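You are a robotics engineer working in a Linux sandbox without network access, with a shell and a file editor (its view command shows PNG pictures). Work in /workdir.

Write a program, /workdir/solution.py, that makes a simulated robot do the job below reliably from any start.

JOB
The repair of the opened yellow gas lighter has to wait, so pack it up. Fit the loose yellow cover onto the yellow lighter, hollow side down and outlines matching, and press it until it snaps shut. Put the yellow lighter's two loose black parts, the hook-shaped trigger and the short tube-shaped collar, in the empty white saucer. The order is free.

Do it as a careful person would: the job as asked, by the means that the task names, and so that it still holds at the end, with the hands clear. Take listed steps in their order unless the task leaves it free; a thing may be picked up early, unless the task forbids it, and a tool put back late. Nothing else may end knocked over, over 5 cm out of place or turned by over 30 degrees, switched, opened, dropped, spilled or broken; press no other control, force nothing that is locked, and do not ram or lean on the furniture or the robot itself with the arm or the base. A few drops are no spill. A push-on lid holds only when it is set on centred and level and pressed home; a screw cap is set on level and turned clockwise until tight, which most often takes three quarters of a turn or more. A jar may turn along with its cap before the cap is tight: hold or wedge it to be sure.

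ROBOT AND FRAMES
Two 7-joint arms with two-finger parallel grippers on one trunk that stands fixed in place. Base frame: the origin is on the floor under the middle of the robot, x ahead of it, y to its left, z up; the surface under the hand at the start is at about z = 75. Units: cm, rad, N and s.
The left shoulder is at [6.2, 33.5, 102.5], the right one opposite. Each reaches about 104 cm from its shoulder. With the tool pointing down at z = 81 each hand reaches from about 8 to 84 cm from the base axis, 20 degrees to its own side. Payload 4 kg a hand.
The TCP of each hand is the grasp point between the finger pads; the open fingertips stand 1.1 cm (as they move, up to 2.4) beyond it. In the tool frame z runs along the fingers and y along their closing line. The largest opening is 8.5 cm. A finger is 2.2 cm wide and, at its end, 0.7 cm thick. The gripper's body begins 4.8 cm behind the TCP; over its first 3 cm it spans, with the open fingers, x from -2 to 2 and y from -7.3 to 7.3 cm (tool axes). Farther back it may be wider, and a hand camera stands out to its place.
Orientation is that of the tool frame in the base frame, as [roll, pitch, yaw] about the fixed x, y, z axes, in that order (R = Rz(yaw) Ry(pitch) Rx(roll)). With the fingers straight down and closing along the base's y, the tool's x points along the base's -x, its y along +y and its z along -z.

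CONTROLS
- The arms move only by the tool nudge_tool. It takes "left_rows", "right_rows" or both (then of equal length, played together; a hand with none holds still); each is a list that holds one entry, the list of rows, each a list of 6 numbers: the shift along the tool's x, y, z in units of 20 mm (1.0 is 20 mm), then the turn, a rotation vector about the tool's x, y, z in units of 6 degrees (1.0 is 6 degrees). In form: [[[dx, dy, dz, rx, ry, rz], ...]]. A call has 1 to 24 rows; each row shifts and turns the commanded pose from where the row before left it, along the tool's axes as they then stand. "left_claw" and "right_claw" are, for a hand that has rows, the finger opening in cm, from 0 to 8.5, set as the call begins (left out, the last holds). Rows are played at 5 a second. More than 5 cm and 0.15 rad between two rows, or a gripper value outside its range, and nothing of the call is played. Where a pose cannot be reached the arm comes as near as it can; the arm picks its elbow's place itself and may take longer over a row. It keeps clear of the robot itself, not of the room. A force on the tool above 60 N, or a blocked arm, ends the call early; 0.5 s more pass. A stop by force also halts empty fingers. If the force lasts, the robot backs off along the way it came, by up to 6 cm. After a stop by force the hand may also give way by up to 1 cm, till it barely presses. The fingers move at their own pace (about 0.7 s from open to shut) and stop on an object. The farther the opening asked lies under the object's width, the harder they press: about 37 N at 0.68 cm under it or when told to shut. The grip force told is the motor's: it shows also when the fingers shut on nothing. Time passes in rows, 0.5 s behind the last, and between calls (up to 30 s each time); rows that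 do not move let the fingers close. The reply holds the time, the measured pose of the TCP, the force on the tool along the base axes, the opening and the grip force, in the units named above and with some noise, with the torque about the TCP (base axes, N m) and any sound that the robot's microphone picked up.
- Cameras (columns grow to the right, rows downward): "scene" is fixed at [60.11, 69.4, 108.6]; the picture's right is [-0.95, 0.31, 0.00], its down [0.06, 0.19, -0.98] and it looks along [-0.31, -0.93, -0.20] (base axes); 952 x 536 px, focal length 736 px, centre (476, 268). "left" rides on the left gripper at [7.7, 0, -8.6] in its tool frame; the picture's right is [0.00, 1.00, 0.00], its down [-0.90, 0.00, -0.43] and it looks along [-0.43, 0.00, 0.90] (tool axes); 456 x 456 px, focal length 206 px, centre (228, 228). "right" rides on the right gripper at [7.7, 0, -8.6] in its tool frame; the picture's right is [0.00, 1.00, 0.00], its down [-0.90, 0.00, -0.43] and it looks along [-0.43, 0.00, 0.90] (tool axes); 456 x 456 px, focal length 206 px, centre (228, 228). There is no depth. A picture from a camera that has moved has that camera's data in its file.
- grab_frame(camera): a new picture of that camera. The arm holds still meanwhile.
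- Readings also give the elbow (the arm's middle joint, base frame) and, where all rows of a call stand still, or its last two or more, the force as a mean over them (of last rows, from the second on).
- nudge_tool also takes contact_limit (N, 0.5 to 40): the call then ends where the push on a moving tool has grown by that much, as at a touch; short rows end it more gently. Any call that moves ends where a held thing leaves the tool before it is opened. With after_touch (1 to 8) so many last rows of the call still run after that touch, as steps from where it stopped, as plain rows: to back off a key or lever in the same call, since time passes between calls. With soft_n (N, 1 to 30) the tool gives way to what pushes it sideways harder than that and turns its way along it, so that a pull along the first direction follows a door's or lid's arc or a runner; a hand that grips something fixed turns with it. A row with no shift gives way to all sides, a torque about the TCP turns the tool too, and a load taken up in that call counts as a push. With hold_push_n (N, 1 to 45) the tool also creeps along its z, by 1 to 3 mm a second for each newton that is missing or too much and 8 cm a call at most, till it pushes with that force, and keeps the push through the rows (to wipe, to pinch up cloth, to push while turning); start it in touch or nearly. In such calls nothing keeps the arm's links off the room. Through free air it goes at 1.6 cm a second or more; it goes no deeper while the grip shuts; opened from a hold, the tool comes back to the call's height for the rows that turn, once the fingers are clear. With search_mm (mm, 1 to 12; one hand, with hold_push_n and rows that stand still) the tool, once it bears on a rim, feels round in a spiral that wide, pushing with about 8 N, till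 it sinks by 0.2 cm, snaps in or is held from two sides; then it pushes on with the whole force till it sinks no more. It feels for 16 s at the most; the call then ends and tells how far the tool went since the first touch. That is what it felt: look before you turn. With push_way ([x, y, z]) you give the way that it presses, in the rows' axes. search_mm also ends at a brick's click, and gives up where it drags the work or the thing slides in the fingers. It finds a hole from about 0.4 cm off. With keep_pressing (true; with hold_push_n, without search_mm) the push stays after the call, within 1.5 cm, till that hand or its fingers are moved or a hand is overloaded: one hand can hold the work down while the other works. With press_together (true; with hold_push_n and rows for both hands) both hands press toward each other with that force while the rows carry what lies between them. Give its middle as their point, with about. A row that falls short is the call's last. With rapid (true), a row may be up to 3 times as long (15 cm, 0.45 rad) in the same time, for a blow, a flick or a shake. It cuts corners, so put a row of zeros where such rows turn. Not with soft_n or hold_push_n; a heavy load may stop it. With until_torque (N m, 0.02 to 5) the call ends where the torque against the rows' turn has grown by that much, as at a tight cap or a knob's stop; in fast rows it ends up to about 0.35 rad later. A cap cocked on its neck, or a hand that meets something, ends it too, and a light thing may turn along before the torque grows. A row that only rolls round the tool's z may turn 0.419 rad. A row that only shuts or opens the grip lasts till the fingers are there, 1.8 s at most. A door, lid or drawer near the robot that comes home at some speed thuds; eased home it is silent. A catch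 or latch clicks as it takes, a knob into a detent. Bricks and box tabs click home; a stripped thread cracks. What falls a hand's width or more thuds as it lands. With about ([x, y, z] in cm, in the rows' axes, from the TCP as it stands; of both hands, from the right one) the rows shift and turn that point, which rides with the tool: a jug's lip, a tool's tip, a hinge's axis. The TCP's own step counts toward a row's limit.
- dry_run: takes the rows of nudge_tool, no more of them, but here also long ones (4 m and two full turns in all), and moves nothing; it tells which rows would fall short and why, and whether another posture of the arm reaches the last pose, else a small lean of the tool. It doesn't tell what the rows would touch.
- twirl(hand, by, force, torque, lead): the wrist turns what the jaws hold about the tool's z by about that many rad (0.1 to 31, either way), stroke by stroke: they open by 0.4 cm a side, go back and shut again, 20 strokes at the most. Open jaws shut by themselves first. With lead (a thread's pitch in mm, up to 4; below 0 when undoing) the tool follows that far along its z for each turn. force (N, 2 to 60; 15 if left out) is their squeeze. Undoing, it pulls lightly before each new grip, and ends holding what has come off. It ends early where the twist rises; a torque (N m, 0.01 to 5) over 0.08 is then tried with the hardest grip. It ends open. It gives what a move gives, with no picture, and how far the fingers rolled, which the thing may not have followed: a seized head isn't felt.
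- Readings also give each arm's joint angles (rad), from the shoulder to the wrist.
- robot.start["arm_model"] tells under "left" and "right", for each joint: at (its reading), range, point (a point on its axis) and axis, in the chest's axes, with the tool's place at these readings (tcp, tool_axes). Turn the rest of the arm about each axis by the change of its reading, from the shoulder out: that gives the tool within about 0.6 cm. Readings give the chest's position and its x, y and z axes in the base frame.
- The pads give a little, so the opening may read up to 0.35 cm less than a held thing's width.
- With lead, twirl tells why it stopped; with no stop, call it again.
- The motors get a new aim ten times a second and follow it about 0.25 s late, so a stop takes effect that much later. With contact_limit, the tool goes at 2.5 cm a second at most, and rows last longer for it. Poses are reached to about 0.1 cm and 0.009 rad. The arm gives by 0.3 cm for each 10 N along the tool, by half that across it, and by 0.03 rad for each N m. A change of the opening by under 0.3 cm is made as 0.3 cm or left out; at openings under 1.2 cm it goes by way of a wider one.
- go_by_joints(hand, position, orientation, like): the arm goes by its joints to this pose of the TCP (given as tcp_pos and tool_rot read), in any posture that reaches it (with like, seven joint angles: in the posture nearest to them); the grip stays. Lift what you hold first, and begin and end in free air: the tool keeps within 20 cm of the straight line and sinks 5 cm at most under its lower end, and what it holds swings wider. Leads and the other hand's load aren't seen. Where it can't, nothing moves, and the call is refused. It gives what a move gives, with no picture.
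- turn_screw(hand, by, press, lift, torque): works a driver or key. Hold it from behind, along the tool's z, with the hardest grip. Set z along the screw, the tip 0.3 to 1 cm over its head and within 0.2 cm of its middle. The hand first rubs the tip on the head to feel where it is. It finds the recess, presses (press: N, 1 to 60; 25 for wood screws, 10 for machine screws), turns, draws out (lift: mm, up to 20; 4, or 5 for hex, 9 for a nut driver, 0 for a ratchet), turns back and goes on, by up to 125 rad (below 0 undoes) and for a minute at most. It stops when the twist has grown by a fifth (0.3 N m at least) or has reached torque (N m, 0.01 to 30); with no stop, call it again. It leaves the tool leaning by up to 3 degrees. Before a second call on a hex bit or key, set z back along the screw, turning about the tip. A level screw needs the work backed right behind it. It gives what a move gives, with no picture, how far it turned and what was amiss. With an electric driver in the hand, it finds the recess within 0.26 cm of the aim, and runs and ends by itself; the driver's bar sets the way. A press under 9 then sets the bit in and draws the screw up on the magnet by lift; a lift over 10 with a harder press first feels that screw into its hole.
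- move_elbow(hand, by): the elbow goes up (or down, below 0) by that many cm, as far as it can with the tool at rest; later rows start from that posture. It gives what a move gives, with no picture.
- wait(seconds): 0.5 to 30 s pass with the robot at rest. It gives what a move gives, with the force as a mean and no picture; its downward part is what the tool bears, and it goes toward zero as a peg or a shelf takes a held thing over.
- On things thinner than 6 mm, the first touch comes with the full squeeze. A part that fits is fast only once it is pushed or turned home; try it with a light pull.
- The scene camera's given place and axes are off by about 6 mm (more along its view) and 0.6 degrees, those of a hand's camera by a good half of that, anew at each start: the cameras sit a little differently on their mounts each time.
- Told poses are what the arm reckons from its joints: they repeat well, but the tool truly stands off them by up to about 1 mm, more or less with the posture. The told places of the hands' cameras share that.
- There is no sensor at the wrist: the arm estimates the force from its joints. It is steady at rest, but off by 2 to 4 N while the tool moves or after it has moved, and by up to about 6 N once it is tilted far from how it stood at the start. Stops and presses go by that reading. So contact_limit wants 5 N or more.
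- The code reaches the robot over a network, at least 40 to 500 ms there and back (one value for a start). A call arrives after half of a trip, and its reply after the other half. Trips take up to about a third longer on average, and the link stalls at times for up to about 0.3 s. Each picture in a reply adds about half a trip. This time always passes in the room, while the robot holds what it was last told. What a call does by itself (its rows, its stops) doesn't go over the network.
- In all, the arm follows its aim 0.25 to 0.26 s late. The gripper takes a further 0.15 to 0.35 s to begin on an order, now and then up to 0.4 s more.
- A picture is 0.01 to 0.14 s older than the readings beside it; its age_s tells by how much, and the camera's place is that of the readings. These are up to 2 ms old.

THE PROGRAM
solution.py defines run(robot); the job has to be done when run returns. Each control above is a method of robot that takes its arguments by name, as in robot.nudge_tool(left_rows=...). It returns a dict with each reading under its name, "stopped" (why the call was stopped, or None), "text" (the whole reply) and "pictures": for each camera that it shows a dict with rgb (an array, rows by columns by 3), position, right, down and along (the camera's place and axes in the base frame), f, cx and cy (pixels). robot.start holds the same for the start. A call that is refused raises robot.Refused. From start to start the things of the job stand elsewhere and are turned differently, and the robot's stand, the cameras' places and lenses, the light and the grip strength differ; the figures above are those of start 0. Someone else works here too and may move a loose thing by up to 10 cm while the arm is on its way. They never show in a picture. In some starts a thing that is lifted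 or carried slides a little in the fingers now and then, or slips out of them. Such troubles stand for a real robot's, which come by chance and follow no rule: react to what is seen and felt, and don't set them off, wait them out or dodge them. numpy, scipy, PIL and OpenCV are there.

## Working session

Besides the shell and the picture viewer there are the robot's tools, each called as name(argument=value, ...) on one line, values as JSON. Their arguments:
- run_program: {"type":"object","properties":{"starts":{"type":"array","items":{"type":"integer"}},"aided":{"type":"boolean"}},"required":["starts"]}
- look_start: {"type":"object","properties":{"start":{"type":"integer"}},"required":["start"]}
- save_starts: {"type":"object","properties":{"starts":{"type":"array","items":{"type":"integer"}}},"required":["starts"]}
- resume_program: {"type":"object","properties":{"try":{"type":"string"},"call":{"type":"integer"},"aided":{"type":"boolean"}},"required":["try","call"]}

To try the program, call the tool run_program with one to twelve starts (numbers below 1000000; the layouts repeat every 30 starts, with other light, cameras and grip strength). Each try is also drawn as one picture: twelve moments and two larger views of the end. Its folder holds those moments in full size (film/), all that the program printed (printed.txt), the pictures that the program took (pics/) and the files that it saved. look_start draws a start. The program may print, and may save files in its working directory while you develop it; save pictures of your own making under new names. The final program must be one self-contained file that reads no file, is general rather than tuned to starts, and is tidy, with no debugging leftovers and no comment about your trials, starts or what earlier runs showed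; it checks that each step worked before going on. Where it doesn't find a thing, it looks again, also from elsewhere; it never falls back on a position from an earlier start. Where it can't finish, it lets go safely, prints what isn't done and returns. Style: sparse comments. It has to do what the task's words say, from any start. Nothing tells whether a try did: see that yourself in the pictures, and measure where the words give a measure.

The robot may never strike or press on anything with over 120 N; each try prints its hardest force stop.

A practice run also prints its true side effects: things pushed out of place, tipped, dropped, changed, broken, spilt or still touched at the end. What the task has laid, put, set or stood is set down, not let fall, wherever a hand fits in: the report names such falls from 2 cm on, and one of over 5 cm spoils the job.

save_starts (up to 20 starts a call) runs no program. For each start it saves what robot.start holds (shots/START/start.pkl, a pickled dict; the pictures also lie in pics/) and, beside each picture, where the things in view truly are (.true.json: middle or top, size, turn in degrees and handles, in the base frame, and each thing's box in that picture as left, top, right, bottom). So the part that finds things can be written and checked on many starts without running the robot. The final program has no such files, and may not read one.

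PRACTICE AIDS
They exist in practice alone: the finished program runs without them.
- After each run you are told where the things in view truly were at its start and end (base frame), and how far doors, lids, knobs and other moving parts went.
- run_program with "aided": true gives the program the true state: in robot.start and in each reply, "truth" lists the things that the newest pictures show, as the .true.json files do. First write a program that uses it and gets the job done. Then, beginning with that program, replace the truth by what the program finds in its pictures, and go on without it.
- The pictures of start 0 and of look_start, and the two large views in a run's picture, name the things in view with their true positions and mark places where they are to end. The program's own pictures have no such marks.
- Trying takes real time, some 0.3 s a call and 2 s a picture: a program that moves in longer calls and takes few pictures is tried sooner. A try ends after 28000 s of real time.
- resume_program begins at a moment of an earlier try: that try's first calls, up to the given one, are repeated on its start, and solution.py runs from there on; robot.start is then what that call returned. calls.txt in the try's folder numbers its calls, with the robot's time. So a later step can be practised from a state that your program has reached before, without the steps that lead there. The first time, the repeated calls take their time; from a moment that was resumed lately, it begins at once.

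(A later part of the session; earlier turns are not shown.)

run_program(starts=[0,1,3,4,8,11,12,16,28], aided=true)

```text
start 0: the program ran to its end; ended at 206 s after 102 calls; force stops 0; side effects: none; picture: runs/021_start0/film.png
truly, at the start (base frame, cm): gas lighter middle [38.1, -4.5, 75.7], turned 0.0 degrees; lighter trigger middle [35.8, -18.5, 75.4], turned -128.0 degrees; parts saucer middle [38.7, -46.5, 76.0], turned -93.0 degrees; lighter collar middle [69.0, -16.6, 75.9], turned -174.0 degrees; ignition wire middle [35.5, -4.2, 76.1]; yellow lighter igniter button middle [32.7, -3.9, 75.9], slid to -0.0 (shut 0.0, open 0.4); gas hose middle [34.8, -4.5, 75.6]; lighter cover middle [37.5, 8.7, 75.5], turned -90.0 degrees; can cap middle [75.0, -58.0, 91.1], turned 110.0 degrees; nozzle insulator middle [58.7, -10.5, 75.4], turned -62.0 degrees; candle snuffer middle [53.6, -66.6, 76.6], turned -78.0 degrees; lace mat middle [65.0, -5.0, 75.0], its own corners [[52.6, 12.3, 75.0], [52.6, -22.3, 75.0], [77.4, -22.3, 75.0], [77.4, 12.3, 75.0]], 100% lying open; butane can middle [75.0, -58.0, 82.8], turned 110.0 degrees; tape roll middle [62.2, 19.5, 76.3], turned -70.0 degrees; small screwdriver middle [62.5, -15.7, 75.8], turned 51.0 degrees; sponge middle [63.0, -71.0, 76.6]
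truly, at the end (base frame, cm): gas lighter middle [38.2, -4.6, 75.7], turned -1.0 degrees; lighter trigger middle [38.1, -48.4, 76.0], turned -122.0 degrees; parts saucer middle [38.7, -46.6, 76.0], turned -93.0 degrees; lighter collar middle [39.5, -45.3, 76.4], turned 158.0 degrees; pliers middle [54.8, 41.3, 75.8], turned -22.0 degrees; tweezers middle [55.5, 32.6, 75.4], turned -8.0 degrees; tweezer arm middle [55.0, 33.1, 75.4], turned to -0.0 degrees (shut 0.0, open 4.0); candle snuffer middle [53.6, -66.6, 76.6], turned -78.0 degrees
truly, parts that move: yellow lighter igniter button slides from 0 (shut) to 4 (open) mm: -0 at the start, -0 to -0 on the way, -0 at the end; tweezer arm turns from 0 (shut) to 4 (open) degrees: -0 at the start, -0 to -0 on the way, -0 at the end; yellow lighter flame lever turns from -14 (shut) to 14 (open) degrees: 0 at the start, 0 to 0 on the way, 0 at the end; yellow lighter gas lever slides from 0 (shut) to 4 (open) mm: -0 at the start, -0 to -0 on the way, -0 at the end
pictures 27

start 1: the program ran to its end; ended at 270 s after 159 calls; force stops 0; side effects: none; picture: runs/021_start1/film.png
truly, at the start (base frame, cm): gas lighter middle [43.1, 0.5, 75.7], turned 0.0 degrees; lighter trigger middle [36.4, -16.8, 75.4], turned 41.0 degrees; parts saucer middle [39.4, -34.7, 76.0], turned 80.0 degrees; lighter collar middle [74.0, -11.6, 75.9], turned -174.0 degrees; yellow lighter gas lever middle [36.6, 0.1, 76.1], slid to -0.0 (shut 0.0, open 0.4); yellow lighter igniter button middle [37.7, 1.1, 75.9], slid to -0.0 (shut 0.0, open 0.4); ignition wire middle [40.5, 0.8, 76.1]; yellow lighter flame lever middle [35.7, -1.2, 75.9], turned to 0.0 degrees (shut -14.0, open 14.0); gas hose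 middle [39.8, 0.5, 75.6]; lighter cover middle [42.5, 13.7, 75.5], turned -90.0 degrees; small screwdriver middle [67.5, -10.7, 75.8], turned 51.0 degrees; nozzle insulator middle [63.7, -5.5, 75.4], turned -62.0 degrees; can cap middle [80.0, -53.0, 91.1], turned 110.0 degrees; lace mat middle [70.0, 0.0, 75.0], its own corners [[57.6, 17.3, 75.0], [57.6, -17.4, 75.0], [82.4, -17.4, 75.0], [82.4, 17.3, 75.0]], 100% lying open
truly, at the end (base frame, cm): gas lighter middle [43.0, 0.3, 75.7], turned 1.0 degrees; lighter trigger middle [39.2, -36.3, 76.0], turned 76.0 degrees; parts saucer middle [39.3, -34.9, 76.0], turned 81.0 degrees; lighter collar middle [39.4, -33.0, 76.4], turned 177.0 degrees; pliers middle [59.8, 46.2, 75.8], turned -22.0 degrees; tweezers middle [60.5, 37.6, 75.4], turned -8.0 degrees; tweezer arm middle [60.0, 38.1, 75.4], turned to -0.0 degrees (shut 0.0, open 4.0); candle snuffer middle [58.6, -61.7, 76.6], turned -78.0 degrees
truly, parts that move: yellow lighter gas lever slides from 0 (shut) to 4 (open) mm: -0 at the start, -0 to -0 on the way, -0 at the end; yellow lighter igniter button slides from 0 (shut) to 4 (open) mm: -0 at the start, -0 to -0 on the way, -0 at the end; yellow lighter flame lever turns from -14 (shut) to 14 (open) degrees: 0 at the start, 0 to 0 on the way, 0 at the end; tweezer arm turns from 0 (shut) to 4 (open) degrees: -0 at the start, -0 to -0 on the way, -0 at the end
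pictures 41

start 3: the program ran to its end; ended at 194 s after 104 calls; force stops 0; side effects: none; picture: runs/021_start3/film.png
truly, at the start (base frame, cm): gas lighter middle [43.1, 15.5, 75.7], turned 0.0 degrees; lighter trigger middle [34.4, 21.7, 75.4], turned 14.0 degrees; parts saucer middle [36.4, -1.2, 76.0], turned 59.0 degrees; lighter collar middle [74.0, 3.4, 75.9], turned -174.0 degrees; lighter cover middle [42.5, 28.7, 75.5], turned -90.0 degrees; tape roll middle [67.2, 39.5, 76.3], turned -70.0 degrees; tweezers middle [60.5, 52.6, 75.4], turned -8.0 degrees; tweezer arm middle [60.0, 53.1, 75.4], turned to -0.0 degrees (shut 0.0, open 4.0); tape strip middle [71.6, 45.4, 75.3], turned -82.0 degrees; ignition wire middle [40.5, 15.8, 76.1]; tape strip middle [71.4, 47.2, 75.3], turned -82.0 degrees; tape strip middle [71.1, 49.0, 75.3], turned -82.0 degrees; gas hose middle [39.8, 15.5, 75.6]; yellow lighter igniter button middle [37.7, 16.1, 75.9], slid to -0.0 (shut 0.0, open 0.4); pliers middle [59.8, 61.2, 75.8], turned -22.0 degrees; tape tile middle [73.5, 47.5, 75.1], turned -82.0 degrees
truly, at the end (base frame, cm): gas lighter middle [43.3, 15.6, 75.7], turned 0.0 degrees; lighter trigger middle [35.2, -1.8, 76.0], turned 31.0 degrees; parts saucer middle [36.4, -1.2, 76.0], turned 59.0 degrees; lighter collar middle [38.0, 0.8, 76.4], turned 134.0 degrees; candle snuffer middle [58.6, -46.7, 76.6], turned -78.0 degrees; tweezers middle [60.5, 52.6, 75.4], turned -8.0 degrees; tweezer arm middle [60.0, 53.1, 75.4], turned to -0.0 degrees (shut 0.0, open 4.0); pliers middle [59.8, 61.2, 75.8], turned -22.0 degrees; lighter cover middle [37.6, 15.6, 76.4], turned 0.0 degrees; ignition wire middle [40.7, 15.9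, 76.1]; tape roll middle [67.2, 39.5, 76.3], turned -70.0 degrees
truly, parts that move: tweezer arm turns from 0 (shut) to 4 (open) degrees: -0 at the start, -0 to -0 on the way, -0 at the end; yellow lighter igniter button slides from 0 (shut) to 4 (open) mm: -0 at the start, -0 to -0 on the way, -0 at the end; yellow lighter gas lever slides from 0 (shut) to 4 (open) mm: -0 at the start, -0 to -0 on the way, -0 at the end; yellow lighter flame lever turns from -14 (shut) to 14 (open) degrees: 0 at the start, 0 to 0 on the way, 0 at the end
pictures 27

start 4: the program ran to its end; ended at 197 s after 102 calls; force stops 0; side effects: none; picture: runs/021_start4/film.png
truly, at the start (base frame, cm): gas lighter middle [38.1, 0.5, 75.7], turned 0.0 degrees; lighter trigger middle [28.1, -27.2, 75.4], turned 154.0 degrees; parts saucer middle [31.4, -46.0, 76.0], turned 32.0 degrees; lighter collar middle [69.0, -11.6, 75.9], turned -174.0 degrees; ignition wire middle [35.5, 0.8, 76.1]; gas hose middle [34.8, 0.5, 75.6]; yellow lighter gas lever middle [31.6, 0.1, 76.1], slid to -0.0 (shut 0.0, open 0.4); yellow lighter flame lever middle [30.7, -1.2, 75.9], turned to 0.0 degrees (shut -14.0, open 14.0); lighter cover middle [37.5, 13.7, 75.5], turned -90.0 degrees; nozzle insulator middle [58.7, -5.5, 75.4], turned -62.0 degrees; small screwdriver middle [62.5, -10.7, 75.8], turned 51.0 degrees; can cap middle [75.0, -53.0, 91.1], turned 110.0 degrees; lace mat middle [65.0, 0.0, 75.0], its own corners [[52.6, 17.3, 75.0], [52.6, -17.4, 75.0], [77.4, -17.4, 75.0], [77.4, 17.3, 75.0]], 100% lying open; spare screw middle [61.5, 16.4, 75.2], turned -133.0 degrees; candle snuffer middle [53.6, -61.7, 76.6], turned -78.0 degrees
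truly, at the end (base frame, cm): gas lighter middle [38.1, 0.4, 75.7], turned 0.0 degrees; lighter trigger middle [31.4, -46.6, 76.0], turned 53.0 degrees; parts saucer middle [31.5, -45.4, 76.0], turned 31.0 degrees; lighter collar middle [33.2, -43.4, 76.4], turned 153.0 degrees; pliers middle [54.8, 46.2, 75.8], turned -22.0 degrees; tweezers middle [55.5, 37.6, 75.4], turned -8.0 degrees; tweezer arm middle [55.0, 38.1, 75.4], turned to -0.0 degrees (shut 0.0, open 4.0); candle snuffer middle [53.6, -61.7, 76.6], turned -78.0 degrees; sponge middle [63.0, -66.0, 76.6]
truly, parts that move: yellow lighter gas lever slides from 0 (shut) to 4 (open) mm: -0 at the start, -0 to -0 on the way, -0 at the end; yellow lighter flame lever turns from -14 (shut) to 14 (open) degrees: 0 at the start, 0 to 0 on the way, 0 at the end; tweezer arm turns from 0 (shut) to 4 (open) degrees: -0 at the start, -0 to -0 on the way, -0 at the end; yellow lighter igniter button slides from 0 (shut) to 4 (open) mm: -0 at the start, -0 to -0 on the way, -0 at the end
pictures 27

start 8: the program ran to its end; ended at 184 s after 102 calls; force stops 0; side effects: none; picture: runs/021_start8/film.png
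truly, at the start (base frame, cm): gas lighter middle [49.0, 1.9, 75.7], turned 45.0 degrees; lighter trigger middle [31.7, -5.4, 75.4], turned 126.0 degrees; parts saucer middle [49.2, -28.7, 76.0], turned 57.0 degrees; lighter collar middle [74.0, -1.6, 75.9], turned -174.0 degrees; lighter cover middle [42.5, 23.7, 75.5], turned -90.0 degrees; tape roll middle [67.2, 34.5, 76.3], turned -70.0 degrees; yellow lighter flame lever middle [44.9, -4.6, 75.9], turned to 0.0 degrees (shut -14.0, open 14.0); yellow lighter gas lever middle [44.6, -3.0, 76.1], slid to -0.0 (shut 0.0, open 0.4); lace mat middle [70.0, 10.0, 75.0], its own corners [[57.6, 27.3, 75.0], [57.6, -7.4, 75.0], [82.4, -7.4, 75.0], [82.4, 27.3, 75.0]], 100% lying open; nozzle insulator middle [63.7, 4.5, 75.4], turned -62.0 degrees; tweezers middle [60.5, 47.6, 75.4], turned -8.0 degrees; tweezer arm middle [60.0, 48.1, 75.4], turned to -0.0 degrees (shut 0.0, open 4.0); yellow lighter igniter button middle [44.7, -1.5, 75.9], slid to -0.0 (shut 0.0, open 0.4); gas hose middle [46.6, -0.5, 75.6]; ignition wire middle [46.9, 0.3, 76.1]; tape tile middle [73.5, 42.5, 75.1], turned -82.0 degrees
truly, at the end (base frame, cm): gas lighter middle [49.0, 1.8, 75.7], turned 46.0 degrees; lighter trigger middle [49.0, -30.7, 76.0], turned 83.0 degrees; parts saucer middle [49.1, -29.0, 76.0], turned 56.0 degrees; lighter collar middle [48.5, -27.3, 76.4], turned -173.0 degrees; candle snuffer middle [58.6, -51.7, 76.6], turned -78.0 degrees; tweezers middle [60.5, 47.6, 75.4], turned -8.0 degrees; pliers middle [59.8, 56.2, 75.8], turned -22.0 degrees; tweezer arm middle [60.0, 48.1, 75.4], turned to -0.0 degrees (shut 0.0, open 4.0)
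truly, parts that move: yellow lighter flame lever turns from -14 (shut) to 14 (open) degrees: 0 at the start, 0 to 0 on the way, 0 at the end; yellow lighter gas lever slides from 0 (shut) to 4 (open) mm: -0 at the start, -0 to -0 on the way, -0 at the end; tweezer arm turns from 0 (shut) to 4 (open) degrees: -0 at the start, -0 to -0 on the way, -0 at the end; yellow lighter igniter button slides from 0 (shut) to 4 (open) mm: -0 at the start, -0 to -0 on the way, -0 at the end
pictures 27

start 11: the program ran to its end; ended at 192 s after 102 calls; force stops 0; side effects: none; picture: runs/021_start11/film.png
truly, at the start (base frame, cm): gas lighter middle [43.1, 10.5, 75.7], turned 0.0 degrees; lighter trigger middle [36.3, -3.8, 75.4], turned -167.0 degrees; parts saucer middle [42.0, -27.3, 76.0], turned 22.0 degrees; lighter collar middle [74.0, -1.6, 75.9], turned -174.0 degrees; lighter cover middle [42.5, 23.7, 75.5], turned -90.0 degrees; ignition wire middle [40.5, 10.8, 76.1]; gas hose middle [39.8, 10.5, 75.6]; yellow lighter gas lever middle [36.6, 10.1, 76.1], slid to -0.0 (shut 0.0, open 0.4); yellow lighter flame lever middle [35.7, 8.8, 75.9], turned to 0.0 degrees (shut -14.0, open 14.0); tape roll middle [67.2, 34.5, 76.3], turned -70.0 degrees; nozzle insulator middle [63.7, 4.5, 75.4], turned -62.0 degrees; lace mat middle [70.0, 10.0, 75.0], its own corners [[57.6, 27.3, 75.0], [57.6, -7.4, 75.0], [82.4, -7.4, 75.0], [82.4, 27.3, 75.0]], 100% lying open; tweezers middle [60.5, 47.6, 75.4], turned -8.0 degrees; tweezer arm middle [60.0, 48.1, 75.4], turned to -0.0 degrees (shut 0.0, open 4.0); small screwdriver middle [67.5, -0.7, 75.8], turned 51.0 degrees; tape tile middle [73.5, 42.5, 75.1], turned -82.0 degrees
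truly, at the end (base frame, cm): gas lighter middle [43.1, 10.5, 75.7], turned 0.0 degrees; lighter trigger middle [42.0, -29.1, 76.0], turned 88.0 degrees; parts saucer middle [42.0, -27.5, 76.0], turned 23.0 degrees; lighter collar middle [41.7, -25.9, 76.4], turned -170.0 degrees; candle snuffer middle [58.6, -51.7, 76.6], turned -78.0 degrees; tweezers middle [60.5, 47.6, 75.4], turned -8.0 degrees; pliers middle [59.8, 56.2, 75.8], turned -22.0 degrees; tweezer arm middle [60.0, 48.1, 75.4], turned to -0.0 degrees (shut 0.0, open 4.0)
truly, parts that move: yellow lighter gas lever slides from 0 (shut) to 4 (open) mm: -0 at the start, -0 to -0 on the way, -0 at the end; yellow lighter flame lever turns from -14 (shut) to 14 (open) degrees: 0 at the start, 0 to 0 on the way, 0 at the end; tweezer arm turns from 0 (shut) to 4 (open) degrees: -0 at the start, -0 to -0 on the way, -0 at the end; yellow lighter igniter button slides from 0 (shut) to 4 (open) mm: -0 at the start, -0 to -0 on the way, -0 at the end
pictures 27

start 12: the program ran to its end; ended at 196 s after 106 calls; force stops 0; side effects: none; picture: runs/021_start12/film.png
truly, at the start (base frame, cm): gas lighter middle [43.1, 5.5, 75.7], turned 0.0 degrees; lighter trigger middle [47.5, -2.1, 75.4], turned -102.0 degrees; parts saucer middle [50.2, -28.3, 76.0], turned 4.0 degrees; lighter collar middle [74.0, -6.6, 75.9], turned -174.0 degrees; lighter cover middle [42.5, 18.7, 75.5], turned -90.0 degrees; ignition wire middle [40.5, 5.8, 76.1]; tape roll middle [67.2, 29.5, 76.3], turned -70.0 degrees; gas hose middle [39.8, 5.5, 75.6]; yellow lighter igniter button middle [37.7, 6.1, 75.9], slid to -0.0 (shut 0.0, open 0.4); yellow lighter gas lever middle [36.6,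 5.1, 76.1], slid to -0.0 (shut 0.0, open 0.4); yellow lighter flame lever middle [35.7, 3.8, 75.9], turned to 0.0 degrees (shut -14.0, open 14.0); tweezers middle [60.5, 42.6, 75.4], turned -8.0 degrees; tweezer arm middle [60.0, 43.1, 75.4], turned to -0.0 degrees (shut 0.0, open 4.0); nozzle insulator middle [63.7, -0.5, 75.4], turned -62.0 degrees; lace mat middle [70.0, 5.0, 75.0], its own corners [[57.6, 22.3, 75.0], [57.6, -12.4, 75.0], [82.4, -12.4, 75.0], [82.4, 22.3, 75.0]], 100% lying open; tape tile middle [73.5, 37.5, 75.1], turned -82.0 degrees
truly, at the end (base frame, cm): gas lighter middle [43.1, 5.5, 75.7], turned 0.0 degrees; lighter trigger middle [49.5, -30.9, 76.0], turned -107.0 degrees; parts saucer middle [50.2, -28.3, 76.0], turned 4.0 degrees; lighter collar middle [48.8, -27.4, 76.4], turned -167.0 degrees; pliers middle [59.8, 51.2, 75.8], turned -22.0 degrees; tweezers middle [60.5, 42.6, 75.4], turned -8.0 degrees; tweezer arm middle [60.0, 43.1, 75.4], turned to -0.0 degrees (shut 0.0, open 4.0)
truly, parts that move: yellow lighter igniter button slides from 0 (shut) to 4 (open) mm: -0 at the start, -0 to -0 on the way, -0 at the end; yellow lighter gas lever slides from 0 (shut) to 4 (open) mm: -0 at the start, -0 to -0 on the way, -0 at the end; yellow lighter flame lever turns from -14 (shut) to 14 (open) degrees: 0 at the start, 0 to 0 on the way, 0 at the end; tweezer arm turns from 0 (shut) to 4 (open) degrees: -0 at the start, -0 to -0 on the way, -0 at the end
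pictures 29

start 16: the program ran to its end; ended at 214 s after 102 calls; force stops 0; side effects: none; picture: runs/021_start16/film.png
truly, at the start (base frame, cm): gas lighter middle [43.1, -4.5, 75.7], turned 0.0 degrees; lighter trigger middle [31.6, -10.6, 75.4], turned -72.0 degrees; parts saucer middle [38.5, -33.9, 76.0], turned -94.0 degrees; lighter collar middle [74.0, -16.6, 75.9], turned -174.0 degrees; lighter cover middle [42.5, 8.7, 75.5], turned -90.0 degrees; tape roll middle [67.2, 19.5, 76.3], turned -70.0 degrees; ignition wire middle [40.5, -4.2, 76.1]; gas hose middle [39.8, -4.5, 75.6]; yellow lighter igniter button middle [37.7, -3.9, 75.9], slid to -0.0 (shut 0.0, open 0.4); tweezers middle [60.5, 32.6, 75.4], turned -8.0 degrees; yellow lighter gas lever middle [36.6, -4.9, 76.1], slid to -0.0 (shut 0.0, open 0.4); tweezer arm middle [60.0, 33.1, 75.4], turned to -0.0 degrees (shut 0.0, open 4.0); lace mat middle [70.0, -5.0, 75.0], its own corners [[57.6, 12.3, 75.0], [57.6, -22.4, 75.0], [82.4, -22.4, 75.0], [82.4, 12.3, 75.0]], 100% lying open; yellow lighter flame lever middle [35.7, -6.2, 75.9], turned to 0.0 degrees (shut -14.0, open 14.0); nozzle insulator middle [63.7, -10.5, 75.4], turned -62.0 degrees; tape tile middle [73.5, 27.5, 75.1], turned -82.0 degrees
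truly, at the end (base frame, cm): gas lighter middle [43.1, -4.6, 75.7], turned 0.0 degrees; lighter trigger middle [37.2, -36.3, 76.2], turned 177.0 degrees; parts saucer middle [38.6, -34.1, 76.0], turned -98.0 degrees; lighter collar middle [38.9, -32.8, 76.4], turned 178.0 degrees; pliers middle [59.8, 41.2, 75.8], turned -22.0 degrees; tweezers middle [60.5, 32.6, 75.4], turned -8.0 degrees; tweezer arm middle [60.0, 33.1, 75.4], turned to -0.0 degrees (shut 0.0, open 4.0); magnifying glass middle [62.0, 61.0, 75.9], turned -65.0 degrees
truly, parts that move: yellow lighter igniter button slides from 0 (shut) to 4 (open) mm: -0 at the start, -0 to -0 on the way, -0 at the end; yellow lighter gas lever slides from 0 (shut) to 4 (open) mm: -0 at the start, -0 to -0 on the way, -0 at the end; tweezer arm turns from 0 (shut) to 4 (open) degrees: -0 at the start, -0 to -0 on the way, -0 at the end; yellow lighter flame lever turns from -14 (shut) to 14 (open) degrees: 0 at the start, 0 to 0 on the way, 0 at the end
pictures 27

start 28: the program ran to its end; ended at 217 s after 115 calls; force stops 0; side effects: none; picture: runs/021_start28/film.png
truly, at the start (base frame, cm): gas lighter middle [43.1, 5.5, 75.7], turned 0.0 degrees; lighter trigger middle [45.3, -3.4, 75.4], turned 88.0 degrees; parts saucer middle [36.9, -33.1, 76.0], turned 20.0 degrees; lighter collar middle [74.0, -6.6, 75.9], turned -174.0 degrees; lighter cover middle [42.5, 18.7, 75.5], turned -90.0 degrees; ignition wire middle [40.5, 5.8, 76.1]; gas hose middle [39.8, 5.5, 75.6]; yellow lighter igniter button middle [37.7, 6.1, 75.9], slid to -0.0 (shut 0.0, open 0.4); yellow lighter gas lever middle [36.6, 5.1, 76.1], slid to -0.0 (shut 0.0, open 0.4); nozzle insulator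 middle [63.7, -0.5, 75.4], turned -62.0 degrees; yellow lighter flame lever middle [35.7, 3.8, 75.9], turned to 0.0 degrees (shut -14.0, open 14.0); lace mat middle [70.0, 5.0, 75.0], its own corners [[57.6, 22.3, 75.0], [57.6, -12.4, 75.0], [82.4, -12.4, 75.0], [82.4, 22.3, 75.0]], 100% lying open; tape roll middle [67.2, 29.5, 76.3], turned -70.0 degrees; small screwdriver middle [67.5, -5.7, 75.8], turned 51.0 degrees; case screw middle [76.6, 0.4, 75.2], turned -117.0 degrees; spare slide catch middle [81.0, 7.4, 75.3], turned 16.0 degrees
truly, at the end (base frame, cm): gas lighter middle [43.1, 5.4, 75.7], turned 0.0 degrees; lighter trigger middle [36.9, -34.5, 76.0], turned 80.0 degrees; parts saucer middle [36.9, -33.1, 76.0], turned 20.0 degrees; lighter collar middle [36.6, -31.3, 76.4], turned -176.0 degrees; candle snuffer middle [58.6, -56.7, 76.6], turned -78.0 degrees
truly, parts that move: yellow lighter igniter button slides from 0 (shut) to 4 (open) mm: -0 at the start, -0 to -0 on the way, -0 at the end; yellow lighter gas lever slides from 0 (shut) to 4 (open) mm: -0 at the start, -0 to -0 on the way, -0 at the end; yellow lighter flame lever turns from -14 (shut) to 14 (open) degrees: 0 at the start, 0 to 0 on the way, 0 at the end; tweezer arm turns from 0 (shut) to 4 (open) degrees: -0 at the start, -0 to -0 on the way, -0 at the end
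pictures 30
```

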